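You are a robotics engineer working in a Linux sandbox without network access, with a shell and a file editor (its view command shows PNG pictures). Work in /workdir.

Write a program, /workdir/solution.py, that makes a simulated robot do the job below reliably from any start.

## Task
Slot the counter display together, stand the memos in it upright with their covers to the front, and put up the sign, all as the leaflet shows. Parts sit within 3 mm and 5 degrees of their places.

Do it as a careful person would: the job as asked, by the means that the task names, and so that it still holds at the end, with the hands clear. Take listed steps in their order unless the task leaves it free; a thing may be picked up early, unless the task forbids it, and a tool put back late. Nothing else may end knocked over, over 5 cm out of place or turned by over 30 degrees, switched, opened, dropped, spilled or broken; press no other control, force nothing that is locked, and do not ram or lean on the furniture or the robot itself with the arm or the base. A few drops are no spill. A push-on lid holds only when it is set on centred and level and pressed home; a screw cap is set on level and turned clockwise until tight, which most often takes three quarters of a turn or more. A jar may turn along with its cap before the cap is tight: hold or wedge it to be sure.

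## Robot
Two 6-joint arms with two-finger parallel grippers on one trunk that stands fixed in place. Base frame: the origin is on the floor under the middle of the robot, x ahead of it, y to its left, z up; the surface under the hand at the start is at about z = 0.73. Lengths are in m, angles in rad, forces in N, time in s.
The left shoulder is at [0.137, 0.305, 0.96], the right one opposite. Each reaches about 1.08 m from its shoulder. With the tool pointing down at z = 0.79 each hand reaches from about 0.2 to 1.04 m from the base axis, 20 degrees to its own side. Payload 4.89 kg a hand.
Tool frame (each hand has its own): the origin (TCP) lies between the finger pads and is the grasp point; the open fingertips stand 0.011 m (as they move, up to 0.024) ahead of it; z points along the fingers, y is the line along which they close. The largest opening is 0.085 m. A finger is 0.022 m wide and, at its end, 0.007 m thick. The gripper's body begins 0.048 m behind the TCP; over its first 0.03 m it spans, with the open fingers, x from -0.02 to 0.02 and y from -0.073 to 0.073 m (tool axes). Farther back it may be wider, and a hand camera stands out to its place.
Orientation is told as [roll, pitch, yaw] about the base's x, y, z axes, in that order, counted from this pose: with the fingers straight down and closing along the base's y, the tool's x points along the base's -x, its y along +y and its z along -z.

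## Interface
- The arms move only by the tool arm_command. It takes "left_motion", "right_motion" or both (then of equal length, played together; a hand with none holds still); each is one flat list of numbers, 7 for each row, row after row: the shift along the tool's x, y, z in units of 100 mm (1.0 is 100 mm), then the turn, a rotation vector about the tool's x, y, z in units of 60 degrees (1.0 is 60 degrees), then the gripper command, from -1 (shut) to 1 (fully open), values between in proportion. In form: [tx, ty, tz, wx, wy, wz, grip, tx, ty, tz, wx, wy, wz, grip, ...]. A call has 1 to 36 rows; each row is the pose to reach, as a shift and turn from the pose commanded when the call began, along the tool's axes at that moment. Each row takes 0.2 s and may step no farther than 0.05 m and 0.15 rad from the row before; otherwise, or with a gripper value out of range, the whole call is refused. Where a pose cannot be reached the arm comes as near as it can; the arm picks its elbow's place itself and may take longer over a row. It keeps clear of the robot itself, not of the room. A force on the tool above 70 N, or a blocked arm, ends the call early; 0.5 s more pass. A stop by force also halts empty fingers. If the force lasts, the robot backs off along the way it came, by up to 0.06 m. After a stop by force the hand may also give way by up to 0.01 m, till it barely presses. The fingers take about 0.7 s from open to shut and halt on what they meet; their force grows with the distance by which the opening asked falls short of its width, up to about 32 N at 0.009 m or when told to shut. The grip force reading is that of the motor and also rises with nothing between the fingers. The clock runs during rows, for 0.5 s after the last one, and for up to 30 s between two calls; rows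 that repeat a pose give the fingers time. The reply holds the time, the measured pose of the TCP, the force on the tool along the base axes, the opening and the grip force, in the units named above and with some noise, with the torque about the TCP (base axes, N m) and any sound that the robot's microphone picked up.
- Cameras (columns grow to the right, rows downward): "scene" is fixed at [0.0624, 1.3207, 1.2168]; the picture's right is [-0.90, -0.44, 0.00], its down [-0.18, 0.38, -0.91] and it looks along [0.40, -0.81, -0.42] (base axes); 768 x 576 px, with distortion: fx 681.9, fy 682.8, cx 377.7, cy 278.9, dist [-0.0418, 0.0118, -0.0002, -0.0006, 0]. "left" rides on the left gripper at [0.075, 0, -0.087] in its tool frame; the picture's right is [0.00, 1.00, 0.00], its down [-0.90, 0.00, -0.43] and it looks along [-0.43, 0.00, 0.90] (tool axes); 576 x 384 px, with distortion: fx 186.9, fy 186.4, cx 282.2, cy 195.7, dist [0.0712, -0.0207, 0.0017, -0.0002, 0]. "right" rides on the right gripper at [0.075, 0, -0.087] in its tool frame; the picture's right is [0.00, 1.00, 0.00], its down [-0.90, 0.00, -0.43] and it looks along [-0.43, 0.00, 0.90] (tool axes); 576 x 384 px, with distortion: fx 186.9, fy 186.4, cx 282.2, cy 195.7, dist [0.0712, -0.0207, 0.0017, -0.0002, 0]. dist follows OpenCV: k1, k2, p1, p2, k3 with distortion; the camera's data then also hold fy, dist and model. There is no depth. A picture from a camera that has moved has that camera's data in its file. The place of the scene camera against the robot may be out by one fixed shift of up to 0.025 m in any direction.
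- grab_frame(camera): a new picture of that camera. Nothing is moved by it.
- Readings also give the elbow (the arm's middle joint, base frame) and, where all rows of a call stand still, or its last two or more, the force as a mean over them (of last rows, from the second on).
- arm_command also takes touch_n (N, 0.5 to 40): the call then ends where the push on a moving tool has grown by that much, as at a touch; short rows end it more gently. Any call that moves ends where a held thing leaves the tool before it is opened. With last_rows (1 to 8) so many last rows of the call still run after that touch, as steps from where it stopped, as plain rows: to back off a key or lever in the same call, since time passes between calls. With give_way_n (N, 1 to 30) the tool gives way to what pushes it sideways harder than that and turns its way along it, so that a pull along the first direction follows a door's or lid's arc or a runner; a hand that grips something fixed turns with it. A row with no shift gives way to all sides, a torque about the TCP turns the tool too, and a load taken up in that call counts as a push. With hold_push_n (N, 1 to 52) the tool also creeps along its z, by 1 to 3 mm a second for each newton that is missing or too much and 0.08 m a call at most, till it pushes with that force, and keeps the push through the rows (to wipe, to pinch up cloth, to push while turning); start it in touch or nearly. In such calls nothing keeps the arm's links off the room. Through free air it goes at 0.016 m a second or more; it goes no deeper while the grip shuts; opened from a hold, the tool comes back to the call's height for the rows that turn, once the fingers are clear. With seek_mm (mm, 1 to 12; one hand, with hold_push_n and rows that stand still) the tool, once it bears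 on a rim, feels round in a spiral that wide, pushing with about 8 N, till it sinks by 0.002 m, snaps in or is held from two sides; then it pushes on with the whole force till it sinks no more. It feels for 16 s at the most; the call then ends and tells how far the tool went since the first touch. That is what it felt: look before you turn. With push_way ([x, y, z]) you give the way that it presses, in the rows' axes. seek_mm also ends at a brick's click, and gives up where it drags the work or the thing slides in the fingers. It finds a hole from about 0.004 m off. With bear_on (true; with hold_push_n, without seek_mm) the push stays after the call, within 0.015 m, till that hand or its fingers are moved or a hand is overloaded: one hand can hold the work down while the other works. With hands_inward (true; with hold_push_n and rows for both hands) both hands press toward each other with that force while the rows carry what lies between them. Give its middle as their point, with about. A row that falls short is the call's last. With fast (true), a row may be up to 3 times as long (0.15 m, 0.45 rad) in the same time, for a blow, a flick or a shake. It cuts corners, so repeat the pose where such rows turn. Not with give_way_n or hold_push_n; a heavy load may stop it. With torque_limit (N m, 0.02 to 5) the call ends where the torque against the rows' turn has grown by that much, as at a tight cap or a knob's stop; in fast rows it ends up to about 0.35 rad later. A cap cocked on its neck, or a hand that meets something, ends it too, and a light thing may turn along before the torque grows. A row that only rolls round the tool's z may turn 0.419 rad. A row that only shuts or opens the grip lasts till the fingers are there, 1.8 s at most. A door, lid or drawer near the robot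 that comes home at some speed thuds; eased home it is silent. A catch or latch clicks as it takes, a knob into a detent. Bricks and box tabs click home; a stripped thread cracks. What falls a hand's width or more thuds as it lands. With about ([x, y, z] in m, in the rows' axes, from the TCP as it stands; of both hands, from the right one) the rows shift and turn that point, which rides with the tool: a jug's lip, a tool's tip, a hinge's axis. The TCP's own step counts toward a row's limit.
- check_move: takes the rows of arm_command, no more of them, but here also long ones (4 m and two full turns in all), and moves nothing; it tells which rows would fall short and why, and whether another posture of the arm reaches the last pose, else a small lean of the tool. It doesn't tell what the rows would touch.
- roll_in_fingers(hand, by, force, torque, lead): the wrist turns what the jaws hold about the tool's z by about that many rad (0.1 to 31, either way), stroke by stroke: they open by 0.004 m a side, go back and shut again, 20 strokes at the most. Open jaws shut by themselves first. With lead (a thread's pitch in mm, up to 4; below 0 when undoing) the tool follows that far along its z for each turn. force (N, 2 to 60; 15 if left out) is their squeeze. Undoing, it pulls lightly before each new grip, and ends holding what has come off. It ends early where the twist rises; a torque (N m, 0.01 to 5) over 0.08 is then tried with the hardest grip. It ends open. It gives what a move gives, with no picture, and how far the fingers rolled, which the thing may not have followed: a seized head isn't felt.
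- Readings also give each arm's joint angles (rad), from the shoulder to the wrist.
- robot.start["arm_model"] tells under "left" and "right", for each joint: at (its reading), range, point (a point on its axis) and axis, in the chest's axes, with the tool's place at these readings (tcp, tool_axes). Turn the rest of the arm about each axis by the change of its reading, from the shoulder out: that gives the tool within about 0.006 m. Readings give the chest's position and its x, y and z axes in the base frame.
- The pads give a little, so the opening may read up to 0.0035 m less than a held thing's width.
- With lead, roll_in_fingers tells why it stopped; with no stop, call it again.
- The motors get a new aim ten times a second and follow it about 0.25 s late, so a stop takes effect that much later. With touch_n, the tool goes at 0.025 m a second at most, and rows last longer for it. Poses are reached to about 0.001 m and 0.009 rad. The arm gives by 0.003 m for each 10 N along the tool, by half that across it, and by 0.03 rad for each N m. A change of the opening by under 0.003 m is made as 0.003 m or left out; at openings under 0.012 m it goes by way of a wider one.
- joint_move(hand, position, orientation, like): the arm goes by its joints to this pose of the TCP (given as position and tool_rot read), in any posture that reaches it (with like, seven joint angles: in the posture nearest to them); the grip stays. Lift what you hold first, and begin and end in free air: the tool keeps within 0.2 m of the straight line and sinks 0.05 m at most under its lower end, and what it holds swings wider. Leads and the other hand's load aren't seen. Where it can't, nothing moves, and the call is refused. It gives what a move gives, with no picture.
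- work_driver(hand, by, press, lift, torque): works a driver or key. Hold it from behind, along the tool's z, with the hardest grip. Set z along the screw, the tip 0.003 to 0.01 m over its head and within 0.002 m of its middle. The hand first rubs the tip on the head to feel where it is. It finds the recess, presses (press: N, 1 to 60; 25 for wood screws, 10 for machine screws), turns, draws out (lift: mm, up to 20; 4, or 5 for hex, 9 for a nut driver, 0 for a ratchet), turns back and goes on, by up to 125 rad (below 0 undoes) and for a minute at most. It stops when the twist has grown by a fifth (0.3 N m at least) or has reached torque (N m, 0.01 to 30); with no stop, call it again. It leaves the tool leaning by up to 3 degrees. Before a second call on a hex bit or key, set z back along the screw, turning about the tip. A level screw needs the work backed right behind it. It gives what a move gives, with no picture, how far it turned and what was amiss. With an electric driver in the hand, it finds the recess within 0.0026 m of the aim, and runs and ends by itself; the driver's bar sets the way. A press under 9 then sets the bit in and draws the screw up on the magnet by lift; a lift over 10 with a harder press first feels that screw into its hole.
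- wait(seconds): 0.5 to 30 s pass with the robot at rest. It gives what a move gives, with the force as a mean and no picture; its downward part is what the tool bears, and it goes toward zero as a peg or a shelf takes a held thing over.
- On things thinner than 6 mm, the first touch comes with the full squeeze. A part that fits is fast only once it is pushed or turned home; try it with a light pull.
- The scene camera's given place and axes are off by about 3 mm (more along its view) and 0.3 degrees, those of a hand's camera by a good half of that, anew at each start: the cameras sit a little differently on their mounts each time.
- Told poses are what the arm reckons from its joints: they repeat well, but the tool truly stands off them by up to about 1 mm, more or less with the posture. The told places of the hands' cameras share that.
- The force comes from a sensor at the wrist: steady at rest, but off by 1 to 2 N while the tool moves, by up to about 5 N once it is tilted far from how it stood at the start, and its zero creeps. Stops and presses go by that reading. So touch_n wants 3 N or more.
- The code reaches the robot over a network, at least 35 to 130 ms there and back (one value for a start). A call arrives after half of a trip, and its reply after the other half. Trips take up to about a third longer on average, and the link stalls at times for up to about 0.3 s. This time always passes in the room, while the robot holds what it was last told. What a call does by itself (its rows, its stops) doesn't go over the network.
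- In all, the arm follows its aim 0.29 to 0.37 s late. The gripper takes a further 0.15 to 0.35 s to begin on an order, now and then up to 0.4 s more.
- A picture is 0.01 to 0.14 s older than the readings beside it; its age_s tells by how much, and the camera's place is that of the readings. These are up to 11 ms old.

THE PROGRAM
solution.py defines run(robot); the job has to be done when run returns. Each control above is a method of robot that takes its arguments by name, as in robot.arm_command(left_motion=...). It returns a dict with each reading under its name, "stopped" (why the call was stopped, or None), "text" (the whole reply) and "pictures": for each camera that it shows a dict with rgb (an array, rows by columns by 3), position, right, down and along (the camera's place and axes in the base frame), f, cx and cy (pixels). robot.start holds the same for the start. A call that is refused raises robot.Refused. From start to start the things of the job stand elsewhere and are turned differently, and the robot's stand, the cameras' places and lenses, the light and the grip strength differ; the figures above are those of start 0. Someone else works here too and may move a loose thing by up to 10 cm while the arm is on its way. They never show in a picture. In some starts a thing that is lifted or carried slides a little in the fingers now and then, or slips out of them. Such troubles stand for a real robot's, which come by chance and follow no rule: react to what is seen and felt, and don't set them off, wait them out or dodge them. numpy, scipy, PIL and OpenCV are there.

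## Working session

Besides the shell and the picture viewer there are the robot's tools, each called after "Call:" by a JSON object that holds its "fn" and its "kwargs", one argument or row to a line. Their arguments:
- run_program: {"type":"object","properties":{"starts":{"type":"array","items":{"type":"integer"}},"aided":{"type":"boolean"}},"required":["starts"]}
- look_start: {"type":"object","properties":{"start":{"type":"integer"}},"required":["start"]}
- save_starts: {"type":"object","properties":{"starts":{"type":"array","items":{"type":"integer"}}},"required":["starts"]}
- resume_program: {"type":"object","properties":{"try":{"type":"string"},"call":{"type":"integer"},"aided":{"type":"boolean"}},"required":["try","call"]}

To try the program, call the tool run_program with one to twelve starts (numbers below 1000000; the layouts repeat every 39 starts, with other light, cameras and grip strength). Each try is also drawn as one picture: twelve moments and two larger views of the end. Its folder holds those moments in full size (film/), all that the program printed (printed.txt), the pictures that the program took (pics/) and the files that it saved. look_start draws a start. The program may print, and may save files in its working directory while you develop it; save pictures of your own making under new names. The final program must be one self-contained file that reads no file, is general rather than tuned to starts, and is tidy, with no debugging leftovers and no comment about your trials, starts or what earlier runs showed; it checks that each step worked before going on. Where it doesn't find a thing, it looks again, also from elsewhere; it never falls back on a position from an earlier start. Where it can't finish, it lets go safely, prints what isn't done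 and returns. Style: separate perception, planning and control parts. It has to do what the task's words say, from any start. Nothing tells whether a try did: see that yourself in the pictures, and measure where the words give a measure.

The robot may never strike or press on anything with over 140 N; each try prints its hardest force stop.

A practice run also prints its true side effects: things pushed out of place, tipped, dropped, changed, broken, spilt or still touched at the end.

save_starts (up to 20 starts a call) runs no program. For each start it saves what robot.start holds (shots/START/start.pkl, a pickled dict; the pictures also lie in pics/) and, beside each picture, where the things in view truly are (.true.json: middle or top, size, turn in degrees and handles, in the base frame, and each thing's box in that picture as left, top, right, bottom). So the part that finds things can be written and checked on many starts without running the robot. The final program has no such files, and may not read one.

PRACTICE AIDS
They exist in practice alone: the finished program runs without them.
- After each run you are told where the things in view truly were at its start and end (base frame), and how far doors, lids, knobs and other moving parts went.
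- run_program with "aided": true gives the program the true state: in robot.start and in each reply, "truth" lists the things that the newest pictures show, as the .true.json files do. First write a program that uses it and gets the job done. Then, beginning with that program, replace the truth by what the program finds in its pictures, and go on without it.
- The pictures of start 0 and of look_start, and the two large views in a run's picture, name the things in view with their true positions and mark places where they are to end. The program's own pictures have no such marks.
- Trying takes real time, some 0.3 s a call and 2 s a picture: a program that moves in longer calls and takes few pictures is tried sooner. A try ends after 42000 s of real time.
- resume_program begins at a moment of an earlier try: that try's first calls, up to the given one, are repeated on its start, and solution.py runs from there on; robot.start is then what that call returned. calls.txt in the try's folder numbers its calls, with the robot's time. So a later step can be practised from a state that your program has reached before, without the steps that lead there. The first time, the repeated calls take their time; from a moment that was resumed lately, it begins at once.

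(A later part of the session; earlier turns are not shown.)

View /workdir/v/a.jpg

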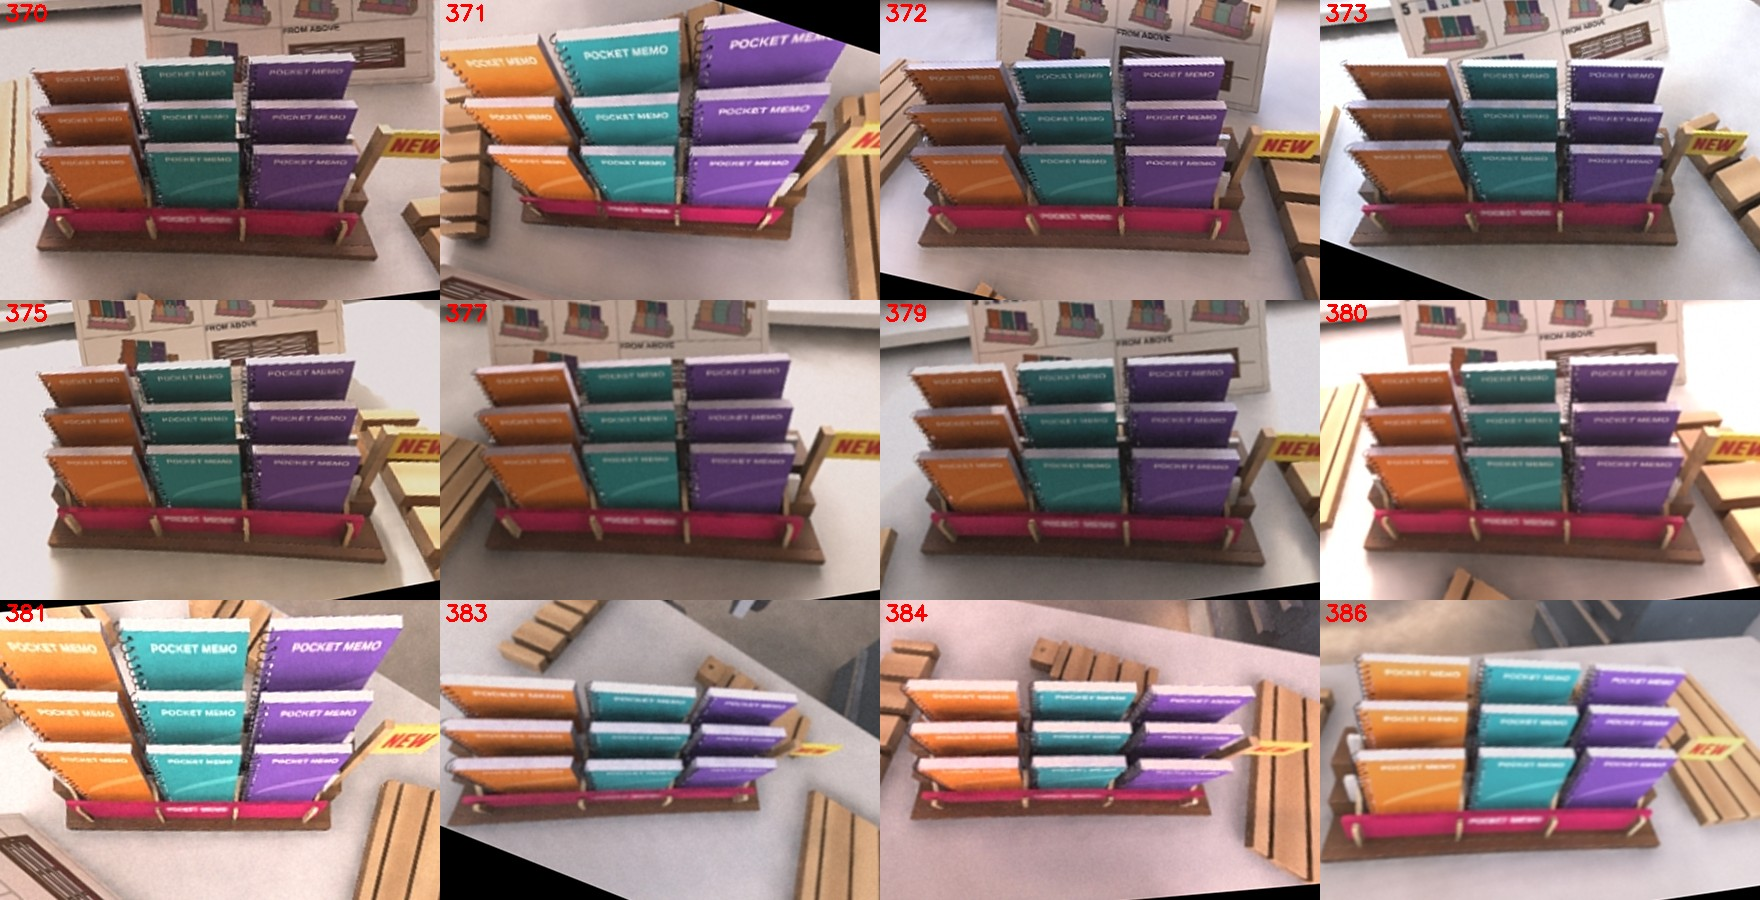

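```bash
cd /workdir && cat build.sh && wc -l src/*.py && diff -rq src src_v12
```

```text
#!/bin/sh
# dev build (with notes and log); "final" strips the note lines and the harness
cd /workdir
if [ "$1" = final ]; then cat src/[a-z]_*.py | grep -v '^ *note(' > solution.py; else cat src/[a-z]_*.py state.py harness.py > solution.py; fi
python3 -m py_compile solution.py && wc -l solution.py
   273 src/a_geometry.py
   253 src/b_kit.py
   237 src/c_vision.py
   107 src/d_survey.py
   264 src/e_scene.py
   594 src/f_planning.py
   160 src/g_control.py
   676 src/h_job.py
    85 src/kin.py
  2649 total
```

```bash
cd /workdir && ./build.sh final && python3 lint.py; grep -n "note\b\|_force\b\|_keep\|mm(\|open(\|pickle\|import " solution.py | head -40; sed -n 1,530p solution.py
```

```text
2528 solution.py
unused global run
attrs only stored set()
no doc __init__ 14
no doc __init__ 12
no doc __init__ 10
undefined set()
6:import itertools
7:from collections import Counter, namedtuple
8:from functools import cached_property, lru_cache
10:import cv2
11:import numpy as np
12:from scipy.spatial.transform import Rotation
2404:        """Take note that a part has to be looked for."""
2472:        """Take note of a part that has slipped out, and get the hands free of whatever they have run into."""
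"""Slot the counter display together, stand the memos in it and put up the sign.

The file has five parts: geometry, the kit, perception, planning and control.
Lengths are in metres, except in the kit's drawings, which are in millimetres.
"""
import itertools
from collections import Counter, namedtuple
from functools import cached_property, lru_cache

import cv2
import numpy as np
from scipy.spatial.transform import Rotation

# ======================================================================================
# Geometry
# ======================================================================================

MM = 0.001
DEG = np.pi / 180
UP = np.array([0.0, 0.0, 1.0])
FINGERS_DOWN = np.diag([-1.0, 1.0, -1.0])
inv = np.linalg.inv
norm = np.linalg.norm


def unit(v):
    v = np.asarray(v, float)
    return v / np.maximum(norm(v, axis=-1, keepdims=True), 1e-12)


def wrap(angle):
    return (angle + np.pi) % (2 * np.pi) - np.pi


def ramp(value, low, high):
    """Rises from 0 at low to 1 at high."""
    return np.clip((value - low) / (high - low), 0, 1)


def pose(place=(0, 0, 0), turn=(0, 0, 0)):
    """A 4 x 4 pose from a place and a rotation vector or matrix."""
    turn = np.asarray(turn, float)
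    T = np.eye(4)
    T[:3, :3] = turn if turn.ndim == 2 else Rotation.from_rotvec(turn).as_matrix()
    T[:3, 3] = place
    return T


def standing(x, y, z, yaw=0.0):
    return pose((x, y, z), (0, 0, yaw))


def twist(T):
    """The shift and the rotation vector of a pose, as six numbers."""
    return np.r_[T[:3, 3], Rotation.from_matrix(T[:3, :3]).as_rotvec()]


def untwist(six):
    return pose(six[:3], six[3:])


def spread(x=0.0, y=0.0, z=0.0, roll=0.0, pitch=0.0, yaw=0.0):
    """How far a pose may be off, along and about its own axes, in millimetres and degrees."""
    return np.array([x * MM, y * MM, z * MM, roll * DEG, pitch * DEG, yaw * DEG])


def shifted(T, by):
    return pose(by) @ T


def carry(T, points):
    return np.asarray(points) @ T[:3, :3].T + T[:3, 3]


def heading(T):
    return np.arctan2(T[1, 0], T[0, 0])


def line(start, end, step, turn_step=0.14):
    """Poses along the straight way from start (left out) to end."""
    shift = end[:3, 3] - start[:3, 3]
    turn = twist(inv(start) @ end)[3:]
    count = int(max(1, np.ceil(norm(shift) / step - 1e-6), np.ceil(norm(turn) / turn_step)))
    return [shifted(start @ pose(turn=turn * k / count), shift * k / count) for k in range(1, count + 1)]


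class Boxes:
    """A set of oriented boxes: what hides things from a camera and what a hand must avoid."""

    def __init__(self, frames=(), halves=()):
        self.frames = np.array(frames, float).reshape(-1, 4, 4)
        self.halves = np.array(halves, float).reshape(-1, 3)

    @staticmethod
    def drawn(*spans):
        """Boxes given as (x0, x1, y0, y1, z0, z1) in millimetres."""
        spans = np.array(spans, float).reshape(-1, 3, 2) * MM
        return Boxes([pose(s.mean(1)) for s in spans], abs(spans[..., 1] - spans[..., 0]) / 2)

    @staticmethod
    def bars(starts, ends, across, halves):
        """Boxes that run from point to point, with the given half widths."""
        along = unit(ends - starts)
        side = unit(np.cross(along, across))
        frames = np.zeros(along.shape[:-1] + (4, 4))
        frames[..., :3, :] = np.stack([np.cross(side, along), side, along, (starts + ends) / 2], -1)
        frames[..., 3, 3] = 1
        length = norm(ends - starts, axis=-1)[..., None] / 2
        return Boxes(frames, np.concatenate([np.broadcast_to(halves, length.shape[:-1] + (2,)), length], -1))

    @staticmethod
    def join(sets):
        sets = [Boxes()] + list(sets)
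        return Boxes(np.concatenate([s.frames for s in sets]), np.concatenate([s.halves for s in sets]))

    def at(self, T):
        """These boxes at a pose, or at each of several poses."""
        frames = np.asarray(T).reshape(-1, 1, 4, 4) @ self.frames
        return Boxes(frames, np.tile(self.halves, (len(frames), 1)))

    def grown(self, by):
        return Boxes(self.frames, np.maximum(self.halves + by, 1e-5))

    def corners(self):
        signs = np.array(list(itertools.product((-1, 1), repeat=3)))
        local = signs * self.halves[:, None]
        return (local @ self.frames[:, :3, :3].transpose(0, 2, 1) + self.frames[:, None, :3, 3]).reshape(-1, 3)

    def gaps(self, other, enough=0.05):
        """Each box's least distance to other boxes (below zero where they overlap), up to enough."""
        span, other_span = ((abs(b.frames[:, :3, :3]) @ b.halves[..., None])[..., 0] for b in (self, other))
        near = np.ones((len(span), len(other_span)), bool)
        for k in range(3):
            apart = abs(other.frames[:, k, 3] - self.frames[:, k, 3, None])
            near &= apart < span[:, k, None] + other_span[:, k] + enough
        least, pairs = np.full(len(span), float(enough)), np.argwhere(near)
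        for first in range(0, len(pairs), 20000):
            i, j = pairs[first:first + 20000].T
            np.minimum.at(least, i, self._apart(self.frames[i], self.halves[i], other.frames[j], other.halves[j]))
        return least

    @staticmethod
    def _apart(frames, halves, other_frames, other_halves):
        """For pairs of boxes, the widest gap along any of the axes that may separate them."""
        a, b = frames[:, :3, :3].transpose(0, 2, 1), other_frames[:, :3, :3].transpose(0, 2, 1)
        crossed = np.cross(a[:, :, None], b[:, None]).reshape(-1, 9, 3)
        crossed = np.where(norm(crossed, axis=-1, keepdims=True) > 1e-3, unit(crossed), a[:, :1])
        axes = np.concatenate([a, b, crossed], 1)
        reach = (abs(axes @ frames[:, :3, :3]) @ halves[..., None]
                 + abs(axes @ other_frames[:, :3, :3]) @ other_halves[..., None])
        return (abs(axes @ (other_frames[:, :3, 3:] - frames[:, :3, 3:])) - reach).max(1)[:, 0]

    def gap(self, other, enough=0.05):
        return self.gaps(other, enough).min(initial=enough)

    def gaps_at(self, poses, other, enough=0.05):
        """The gap to other boxes with these boxes at each of several poses."""
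        return self.at(poses).gaps(other, enough).reshape(-1, len(self.frames)).min(1, initial=enough)

    def hide(self, eye, points):
        """Which points are hidden from the eye by one of the boxes."""
        hidden = np.zeros(len(points), bool)
        rays = points - eye
        length = norm(rays, axis=1)
        for T, half in zip(self.frames, self.halves):
            middle = T[:3, 3] - eye
            ahead = rays @ middle / length
            near = np.nonzero((middle @ middle - ahead ** 2 < half @ half) & ~hidden)[0]
            if len(near):
                origin, way = -middle @ T[:3, :3], rays[near] @ T[:3, :3] + 1e-12
                a, b = (-half - origin) / way, (half - origin) / way
                enter, leave = np.minimum(a, b).max(1), np.maximum(a, b).min(1)
                hidden[near] = (enter < leave) & (enter < 1) & (leave > 0)
        return hidden


def resting(boxes, T, floor):
    """A pose of some boxes, raised or lowered until their lowest corner is at the floor's height."""
    return shifted(T, (floor - boxes.at(T).corners()[:, 2].min()) * UP)


class Arm:
    """Closed-form kinematics of one arm, in the posture that it has at the start."""

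    JOINTS = [0, 1, 3, 4, 5, 6]
    LINK_HALVES = np.array([0.062, 0.06, 0.045, 0.045, 0.045, 0.042])

    def __init__(self, model, chest):
        point = np.array(model["point"])[self.JOINTS] + chest
        axis = unit(np.array(model["axis"])[self.JOINTS])
        tool = pose(np.array(model["tcp"]) + chest, np.array(model["tool_axes"]).T)
        side, along = axis[1], tool[:3, 2]
        self.limits = np.array(model["range"])[self.JOINTS]
        self.foot = point[0]
        self.hand = (tool[:3, 3] - point[4]) @ along
        wrist = tool[:3, 3] - self.hand * along
        self.upper, self.fore, self.link = (
            norm(np.cross(v, side)) for v in (point[2] - point[1], point[3] - point[2], wrist - point[3]))
        self.offset = (wrist - self.foot) @ side
        ways = [UP, side, side, side, np.cross(along, side), along]
        self.signs = np.sign([a @ w for a, w in zip(axis, ways)])
        self.zero = np.array(model["at"])[self.JOINTS] - self.signs * self._angles(tool)

    def _angles(self, T):
        """The six angles of the chain for tool poses, before the joints' own signs and zeros."""
        along = T[..., :3, 2]
        wrist = T[..., :3, 3] - self.hand * along - self.foot
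        with np.errstate(invalid="ignore"):
            swing = (np.arctan2(wrist[..., 1], wrist[..., 0])
                     - np.arcsin(self.offset / norm(wrist[..., :2], axis=-1)))
            ahead = np.stack([np.cos(swing), np.sin(swing), 0 * swing], -1)
            side = np.cross(UP, ahead)
            link = unit(np.cross(along, side))
            end = wrist - self.link * link
            r, h = (end * ahead).sum(-1), end[..., 2]
            stretch = (r * r + h * h - self.upper ** 2 - self.fore ** 2) / (2 * self.upper * self.fore)
            elbow = np.arccos(np.where(stretch < 1.01, np.minimum(stretch, 1), np.nan))
        shoulder = np.arctan2(r, h) - np.arctan2(self.fore * np.sin(elbow), self.upper + self.fore * np.cos(elbow))
        pitch = np.arctan2((link * ahead).sum(-1), link[..., 2]) - shoulder - elbow
        lean = np.arctan2((along * side).sum(-1), (along * np.cross(side, link)).sum(-1))
        x = T[..., :3, 0]
        roll = np.arctan2(-(x * np.cross(along, link)).sum(-1), -(x * link).sum(-1))
        return np.stack([swing, shoulder, elbow, pitch, lean, roll], -1)

    def joints(self, T):
        """The joint angles for tool poses; not a number where out of reach."""
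        middle = self.limits.mean(1)
        return middle + wrap(self.zero + self.signs * self._angles(np.asarray(T)) - middle)

    def lean(self, q):
        """How far the tool leans out of the arm's plane. The wrist is singular at a right angle."""
        return q[..., 4] - self.zero[4]

    def room(self, q, post):
        """How far the upper arm and the elbow stay from an upright post."""
        swing, shoulder = np.moveaxis((q - self.zero) * self.signs, -1, 0)[:2]
        (x, y), cos, sin = post - self.foot[:2], np.cos(swing), np.sin(swing)
        spans = (x * cos + y * sin, self.upper * np.sin(shoulder)), (y * cos - x * sin, self.offset)
        return np.hypot(*(at - np.clip(at, np.minimum(end, 0), np.maximum(end, 0)) for at, end in spans))

    def _chain(self, q):
        """The points of the chain from shoulder to wrist, and the tool's x and z axes."""
        swing, shoulder, elbow, pitch, lean, roll = np.moveaxis((q - self.zero) * self.signs, -1, 0)[..., None]
        ahead = np.concatenate([np.cos(swing), np.sin(swing), 0 * swing], -1)
        side = np.cross(UP, ahead)
        upper, fore, link = (np.sin(a) * ahead + np.cos(a) * UP
                             for a in (shoulder, shoulder + elbow, shoulder + elbow + pitch))
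        along = np.cos(lean) * np.cross(side, link) + np.sin(lean) * side
        x = -np.cos(roll) * link - np.sin(roll) * np.cross(along, link)
        bend = self.foot + self.upper * upper
        end = bend + self.fore * fore
        across = self.offset * side
        wrist = end + across + self.link * link
        return (self.foot + across, bend + across, bend, end, end + across, wrist), x, along

    def tool(self, q):
        """The tool poses for joint angles."""
        chain, x, along = self._chain(q)
        T = np.zeros(q.shape[:-1] + (4, 4))
        T[..., :3, :] = np.stack([x, np.cross(along, x), along, chain[-1] + self.hand * along], -1)
        T[..., 3, 3] = 1
        return T

    def links(self, q):
        """The arm's links as boxes, for one posture or several."""
        chain, _, along = self._chain(q)
        points = np.stack(chain + (chain[-1] + 0.1 * along,), -2)
        starts, ends = points[..., :-1, :], points[..., 1:, :]
        beyond = unit(ends - starts) * self.LINK_HALVES[:, None]
        return Boxes.bars(starts - beyond, ends + beyond * [[1], [1], [1], [1], [1], [0]],
                          np.array([0.01, 0.02, 1.0]), np.c_[self.LINK_HALVES, self.LINK_HALVES])


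# ======================================================================================
# The kit: shapes of its parts, and their places as the leaflet shows them.
# A part's frame: x along its face, y through it from front to back, z up from its foot.
# ======================================================================================

TABLE_Z = 0.73
X, Y, Z = np.eye(3)


class Shape:
    """Solid boxes, sampled edges (each with the normals of its two faces) and coloured marks."""

    def __init__(self, name, *spans):
        self.name = name
        self.boxes = Boxes.drawn(*spans)
        self.edges = np.zeros((0, 4, 3))
        self.marks = []

    @property
    def middle(self):
        return (self.edges[:, 0].min(0) + self.edges[:, 0].max(0)) / 2

    def edge(self, a, b, face, other_face, spacing=4.0):
        a, b = np.array(a, float), np.array(b, float)
        count = int(round(norm(b - a) / spacing))
        rows = [[(a + (b - a) * (k + 0.5) / count) * MM, unit(b - a), face, other_face] for k in range(count)]
        self.edges = np.concatenate([self.edges, np.reshape(rows, (-1, 4, 3))])
        return self

    def prism(self, outline, low, high, axis=1, spacing=4.0):
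        """The edges of an anticlockwise outline that is drawn out along one axis."""
        def point(uv, w):
            return np.insert(np.array(uv, float), axis, w)

        ends = list(zip(outline, outline[1:] + outline[:1]))
        rims = [unit(point((b[1] - a[1], a[0] - b[0]), 0)) for a, b in ends]
        for k, (a, b) in enumerate(ends):
            for w, sign in ((low, -1), (high, 1)):
                self.edge(point(a, w), point(b, w), rims[k], point((0, 0), sign), spacing)
            if rims[k] @ rims[k - 1] < 0.8:
                self.edge(point(a, low), point(a, high), rims[k], rims[k - 1], spacing)
        return self

    def block(self, x0, x1, y0, y1, z0, z1, spacing=4.0):
        return self.prism([(x0, z0), (x1, z0), (x1, z1), (x0, z1)], y0, y1, spacing=spacing)

    def mark(self, look, xs, ys, z, weight=1.0):
        """Points with this look from wherever they are seen (or seldom, with a weight below 0).

        A look is a colour, or "edge": one along x, or with a weight below 0 one along y.
        """
        self.marks.append((look, np.array(list(itertools.product(xs, ys, [z])), float) * MM, weight))
        return self


SLOTS_X = (-132, -44, 44, 132)
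RAILS_YZ = ((-28.5, 12), (-9.5, 42), (9.5, 72), (28.5, 72))
POCKETS_X = (-88, 0, 88)
POCKETS_YZ = ((-19, 12), (0, 42), (19, 72))
SIGN_XYZ = (154, 0, 16)
TOP_STEP_Y = 25.8
COLUMNS = ("orange", "teal", "purple")


def base_shape():
    """Three steps, with four slots for the uprights and a hole for the sign."""
    end, side, low, high, slot, wall, hole = 164, 44.3, -11.7, 7.3, 2.3, 36.8, 4.3
    shape = Shape("base", (-end, end, -side, side, 0, 12), (-end, end, low, side, 0, 42),
                  (-end, end, high, side, 0, 72))
    shape.prism([(-side, 0), (side, 0), (side, 72), (high, 72), (high, 42), (low, 42), (low, 12), (-side, 12)],
                -end, end, axis=0, spacing=6)
    stairs = [(-wall, 12), (low, 12), (low, 42), (high, 42), (high, 72), (wall, 72)]
    for x in SLOTS_X:
        for (a, b), face in zip(zip(stairs, stairs[1:]), itertools.cycle((Z, -Y))):
            for sign in (-1, 1):
                shape.edge((x + sign * slot, *a), (x + sign * slot, *b), face, face, 2.5)
        for y, z in (stairs[0], stairs[-1]):
            shape.edge((x - 1, y, z), (x + 1, y, z), Z, Z, 1)
    x, y = SIGN_XYZ[:2]
    for sign in (-1, 1):
        shape.edge((x + sign * hole, y - 3, 42), (x + sign * hole, y + 3, 42), Z, Z, 1.5)
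        shape.edge((x - 3, y + sign * hole, 42), (x + 3, y + sign * hole, 42), Z, Z, 1.5)
    along = range(-156, 157, 24)
    shape.mark("walnut", along, (14, 37), 72).mark("walnut", along, (-37, 0, 37), 12)
    shape.mark("walnut", along, (52,), 72, -0.4).mark("walnut", along, (-52,), 12, -0.4)
    shape.mark("walnut", (-172, 172), (14, 37), 72, -0.3).mark("walnut", (-172, 172), (-37, -14), 12, -0.3)
    return shape.mark("edge", along, (side,), 72, 0.6).mark("edge", along, (-side,), 12, 0.4)


def upright_shape():
    """A stepped plate with a notch for each rail."""
    shape = Shape("upright", (-36.5, -26, -2, 2, 0, 28), (-36.5, -31, -2, 2, 0, 46), (-26, -7, -2, 2, 0, 58),
                  (-20, -12, -2, 2, 0, 70), (-7, 36.5, -2, 2, 0, 88), (2, 36.5, -2, 2, 0, 106))
    shape.mark("birch", (-20, 0, 15, 30), (0,), 40).mark("birch", (5, 20, 32), (0,), 84)
    shape.mark("birch", (-46, 46), (0,), 40, -0.5).mark("edge", (8, 20, 32), (0,), 106, 0.6)
    return shape.prism([
        (-35.5, 0), (35.5, 0), (36.5, 1), (36.5, 104.3), (35, 106), (32.3, 106), (30.8, 104.3), (30.8, 88),
        (26.2, 88), (26.2, 104.3), (24.7, 106), (13.3, 106), (11.8, 104.3), (11.8, 88), (7.2, 88), (7.2, 103),
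        (5.5, 105.7), (-6, 80), (-7.2, 74), (-7.2, 58), (-11.8, 58), (-11.8, 73), (-13.5, 75.7), (-25, 50),
        (-26.2, 44), (-26.2, 28), (-30.8, 28), (-30.8, 44.3), (-32.3, 46), (-35, 46), (-36.5, 44.3), (-36.5, 1),
    ], -2, 2, spacing=3)


def rail_shape(name, colour):
    """A strip with a notch for each upright."""
    outline = [(-144, 40), (-144, 1.5), (-142.5, 0)]
    for x in SLOTS_X:
        outline += [(x - 3.8, 0), (x - 2.3, 1.5), (x - 2.3, 20), (x + 2.3, 20), (x + 2.3, 1.5), (x + 3.8, 0)]
    shape = Shape(name, (-144, 144, -2, 2, 0, 40))
    shape.prism(outline + [(142.5, 0), (144, 1.5), (144, 40)], -2, 2, spacing=4.5)
    for sign in (-1, 1):
        shape.edge((sign * 144, -1, 40), (sign * 144, 1, 40), Z, sign * X, 0.7)
    along = range(-135, 136, 30)
    shape.mark("edge", along, (0,), 40).mark(colour, along, (0,), 24, 3.0 if colour == "crimson" else 0.3)
    return shape.mark("crimson", (-155, 155), (0,), 24, -0.5)


def memo_shape():
    shape = Shape("memo", (-40.5, 40.5, -4, 4, 0, 127))
    shape.block(-35.5, 40.5, -4, 4, 0, 127)
    shape.mark("cover", (-25, 0, 30), (0,), 84).mark("cover", (-50, 50), (0,), 106, -0.4)
    shape.mark("edge", (-30, -10, 10, 33), (0,), 127).mark("plain", (-25, 0, 30), (0,), 127, 0.4)
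    return shape.edge((40.5, -2.5, 127), (40.5, 2.5, 127), Z, X, 1)


def sign_shape():
    shape = Shape("sign", (-4, 4, -4, 4, 0, 122), (4, 54, -1, 1, 84, 120))
    shape.block(-4, 4, -4, 4, 0, 122, 3)
    return shape.block(4, 54, -1, 1, 84, 120, 3).mark("yellow", (15, 30, 45), (0,), 104)


def leaflet_shape():
    """An A3 sheet that leans back by 30 degrees on its stand."""
    slope, face = np.array([0, 0.5, 0.866]), np.array([0, -0.866, 0.5])
    shape = Shape("leaflet", (-210, 210, 10, 190, 0, 6))
    sheet = Boxes.bars(np.zeros((1, 3)), 300 * MM * slope[None], X, np.array([210, 2]) * MM).at(pose(-3 * MM * face))
    shape.boxes = Boxes.join([shape.boxes, sheet])
    corners = [-210 * X, 210 * X, 210 * X + 297 * slope, -210 * X + 297 * slope]
    for a, b in zip(corners, corners[1:] + corners[:1]):
        shape.edge(a, b, face, face, 8)
    panels = (-165, -135, -65, -35, 35, 65, 135, 165)
    for xs, up, weight in ((panels, 218, 1), (panels, 135, 1), ((-130, -100, -75, 20, 90, 160), 48, 1),
                           ((-200, -185, -25, -5, 200), 48, -0.7), ((-203, -100, 0, 97, 203), 135, -0.7)):
        shape.mark("dark", xs, (up * slope[1],), up * slope[2], weight)
    return shape.mark("edge", range(-200, 201, 40), (297 * slope[1],), 297 * slope[2])


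def rack_shape(name, slots, width, *spans):
    """A wooden rack with slots of this width across its first block."""
    shape = Shape(name, *spans)
    for span in spans:
        x0, x1, y0, y1, _, top = span
        shape.block(*span, spacing=6).mark("wood", (x0 + 8, 0, x1 - 8), (y0 + 8, y1 - 8), top, 0.5)
    x0, x1, _, _, _, top = spans[0]
    for y, side in itertools.product(slots, (-0.5, 0.5)):
        shape.edge((x0, y + side * width, top), (x1, y + side * width, top), Z, Z, 8)
    return shape


BASE, UPRIGHT, MEMO, SIGN, LEAFLET = base_shape(), upright_shape(), memo_shape(), sign_shape(), leaflet_shape()
NAME_RAIL, RAIL = rail_shape("name rail", "crimson"), rail_shape("rail", "plain")
UPRIGHT_SLOTS, RAIL_SLOTS = (60, 20, -20, -60), (-54, -18, 18, 54)
LONG_SLOTS, SHORT_SLOTS = (-84, -42, 0, 42, 84), (-63, -21, 21, 63)
UPRIGHT_RACK = rack_shape("upright rack", UPRIGHT_SLOTS, 4.6, (-31.6, 31.6, -76.4, 76.4, 0, 22),
                          (-20, 20, -112, -76.4, 0, 30.2))
RAIL_RACK = rack_shape("rail rack", RAIL_SLOTS, 4.8, (-109.2, 109.2, -70, 70, 0, 18.8))
LONG_RACK = rack_shape("long memo rack", LONG_SLOTS, 9, (-29.8, 29.8, -102.4, 102.4, 0, 30))
SHORT_RACK = rack_shape("short memo rack", SHORT_SLOTS, 9, (-29.8, 29.8, -81.4, 81.4, 0, 30))

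TITLES = {MEMO: (range(-20, 21, 2), range(106, 127), 5), NAME_RAIL: (range(-36, 37, 3), range(18, 40), 8)}
# For parts that lie about: a colour with its weight and where it shows (xs, zs), and the pale print on the
# front (-1) and the back (1) as (side, x0, x1, z0, z1, paleness).
COATS = {UPRIGHT: ("birch", 0.3, (-20, 0, 25), (10, 32, 54)), SIGN: ("yellow", 0.3, (15, 30, 45), (92, 112)),
         NAME_RAIL: ("crimson", 0.5, range(-135, 136, 30), (10, 30)), RAIL: ("plain", 0.1, range(-135, 136, 30), (20,)),
         MEMO: ("cover", 0.5, (-25, 0, 30), (10, 45, 80, 115))}
PRINTS = {MEMO: ((-1, -26, 28, 112, 119, 0.3), (-1, 11, 33, 9, 16, 0.5), (1, -11, 15, 9, 19, 0.5)),
          NAME_RAIL: ((-1, -34, 34, 25, 33, 0.5),)}
RACK_PLAY = {UPRIGHT: spread(0.8, 0.4, 0.1, 1.2, 0.1, 0.3), SIGN: spread(0.7, 0.7, 0.3, 2.5, 2.5, 4),
             NAME_RAIL: spread(1, 0.4, 0.1, 2, 0.03, 0.2), RAIL: spread(1, 0.4, 0.1, 2, 0.03, 0.2),
             MEMO: spread(1, 0.6, 0.1, 1.2, 0.1, 0.5)}
RACK_SEATS = {
    UPRIGHT_RACK: [(UPRIGHT, standing(0, y * MM, 6 * MM)) for y in UPRIGHT_SLOTS]
    + [(SIGN, standing(0, -96.5 * MM, 8.5 * MM, -90 * DEG))],
    RAIL_RACK: [(NAME_RAIL if y < -50 else RAIL, standing(0, y * MM, 6 * MM)) for y in RAIL_SLOTS],
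    LONG_RACK: [(MEMO, standing(0, y * MM, 6 * MM)) for y in LONG_SLOTS],
    SHORT_RACK: [(MEMO, standing(0, y * MM, 6 * MM)) for y in SHORT_SLOTS],
}

WIDEST = 0.085
CAMERA_PLACE = np.array([0.075, 0, -0.087])


def finger_tip(opening):
    """How far the fingertips stand ahead of the TCP, in millimetres."""
    return 24 - 57 + np.sqrt(57 ** 2 - (opening / MM / 2 - 6.2) ** 2)


def gripper_boxes(opening, with_camera=True):
    """The gripper in the tool frame."""
    w, tip = opening / MM / 2, finger_tip(opening)
    spans = [(-20, 20, -25, 25, -75, -48), (-30, 30, -43, 43, -95, -68), (-39, 39, -39, 39, -145, -88),
             (-57, -28, -18, 18, -120, -78)]
    if with_camera:
        spans += [(30, 101, -16, 16, -132, -96), (78, 96, -16, 16, -96, -82)]
    starts, ends, halves = [], [], []
    for s in (-1, 1):
        spans += [(-11, 11, s * w, s * (w + 6.5), tip - 37.5, tip),
                  (-7.5, 7.5, s * w, s * (w + 13.3), tip - 45, tip - 6)]
        inner, outer = (0, s * (w + 7), tip - 44), (0, s * (w + 24), tip - 50)
        starts += [inner, outer, inner]
        ends += [(0, s * 13, -77), (0, s * (58 + w / 4), -72 - w / 2.5), outer]
        halves += [(19.5, 7), (14, 7.5), (8, 6)]
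    starts, ends = np.array(starts) * MM, np.array(ends) * MM
    beyond = unit(ends - starts) * 6 * MM
    return Boxes.join([Boxes.drawn(*spans), Boxes.bars(starts - beyond, ends + beyond, X, np.array(halves) * MM)])


def gripper_outline():
    """Edges of the wide open gripper that its own camera sees against the room: pads, inner links and body."""
    shape = Shape("gripper")
    ends = (((10.3, 43.6, 7.4), (10.3, 49, 8)), ((10.3, 49.5, 6.6), (10.3, 49.5, 1.6)),
            ((-10.8, 42.6, 3.5), (-10.8, 42.6, -24.5)), ((-4.7, 41.9, 8.6), (8.3, 41.9, 8.6)),
            ((18.9, 29, -50.4), (18.9, 20.4, -60.4)), ((10.6, 9, -49.4), (10.6, 14, -49.4)))
    for (a, b), side in itertools.product(ends, (-1, 1)):
        shape.edge(np.multiply(a, (1, side, 1)), np.multiply(b, (1, side, 1)), X, -Z, 1)
    return shape


class Body:
    """A thing in the room: its shape, its pose on whatever carries it, and its play about its seat there."""

    def __init__(self, shape, local, parent=None, play=None):
        self.shape, self.local, self.parent = shape, local, parent
        self.seat, self.play = local, play
        self.colour = None
        self.origin = None  # for a part that has been taken: its rack, with its seat and play there

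    @property
    def pose(self):
        return self.local if self.parent is None else self.parent.pose @ self.local

    @property
    def boxes(self):
        return self.shape.boxes.at(self.pose)

    def lineage(self):
        return [self] + (self.parent.lineage() if self.parent else [])

    def put(self, parent, seat, play):
        """Give this body a seat on another carrier, or with none in the room."""
        self.parent, self.local, self.seat, self.play = parent, seat, seat, play


# ======================================================================================
# Perception
# ======================================================================================
```

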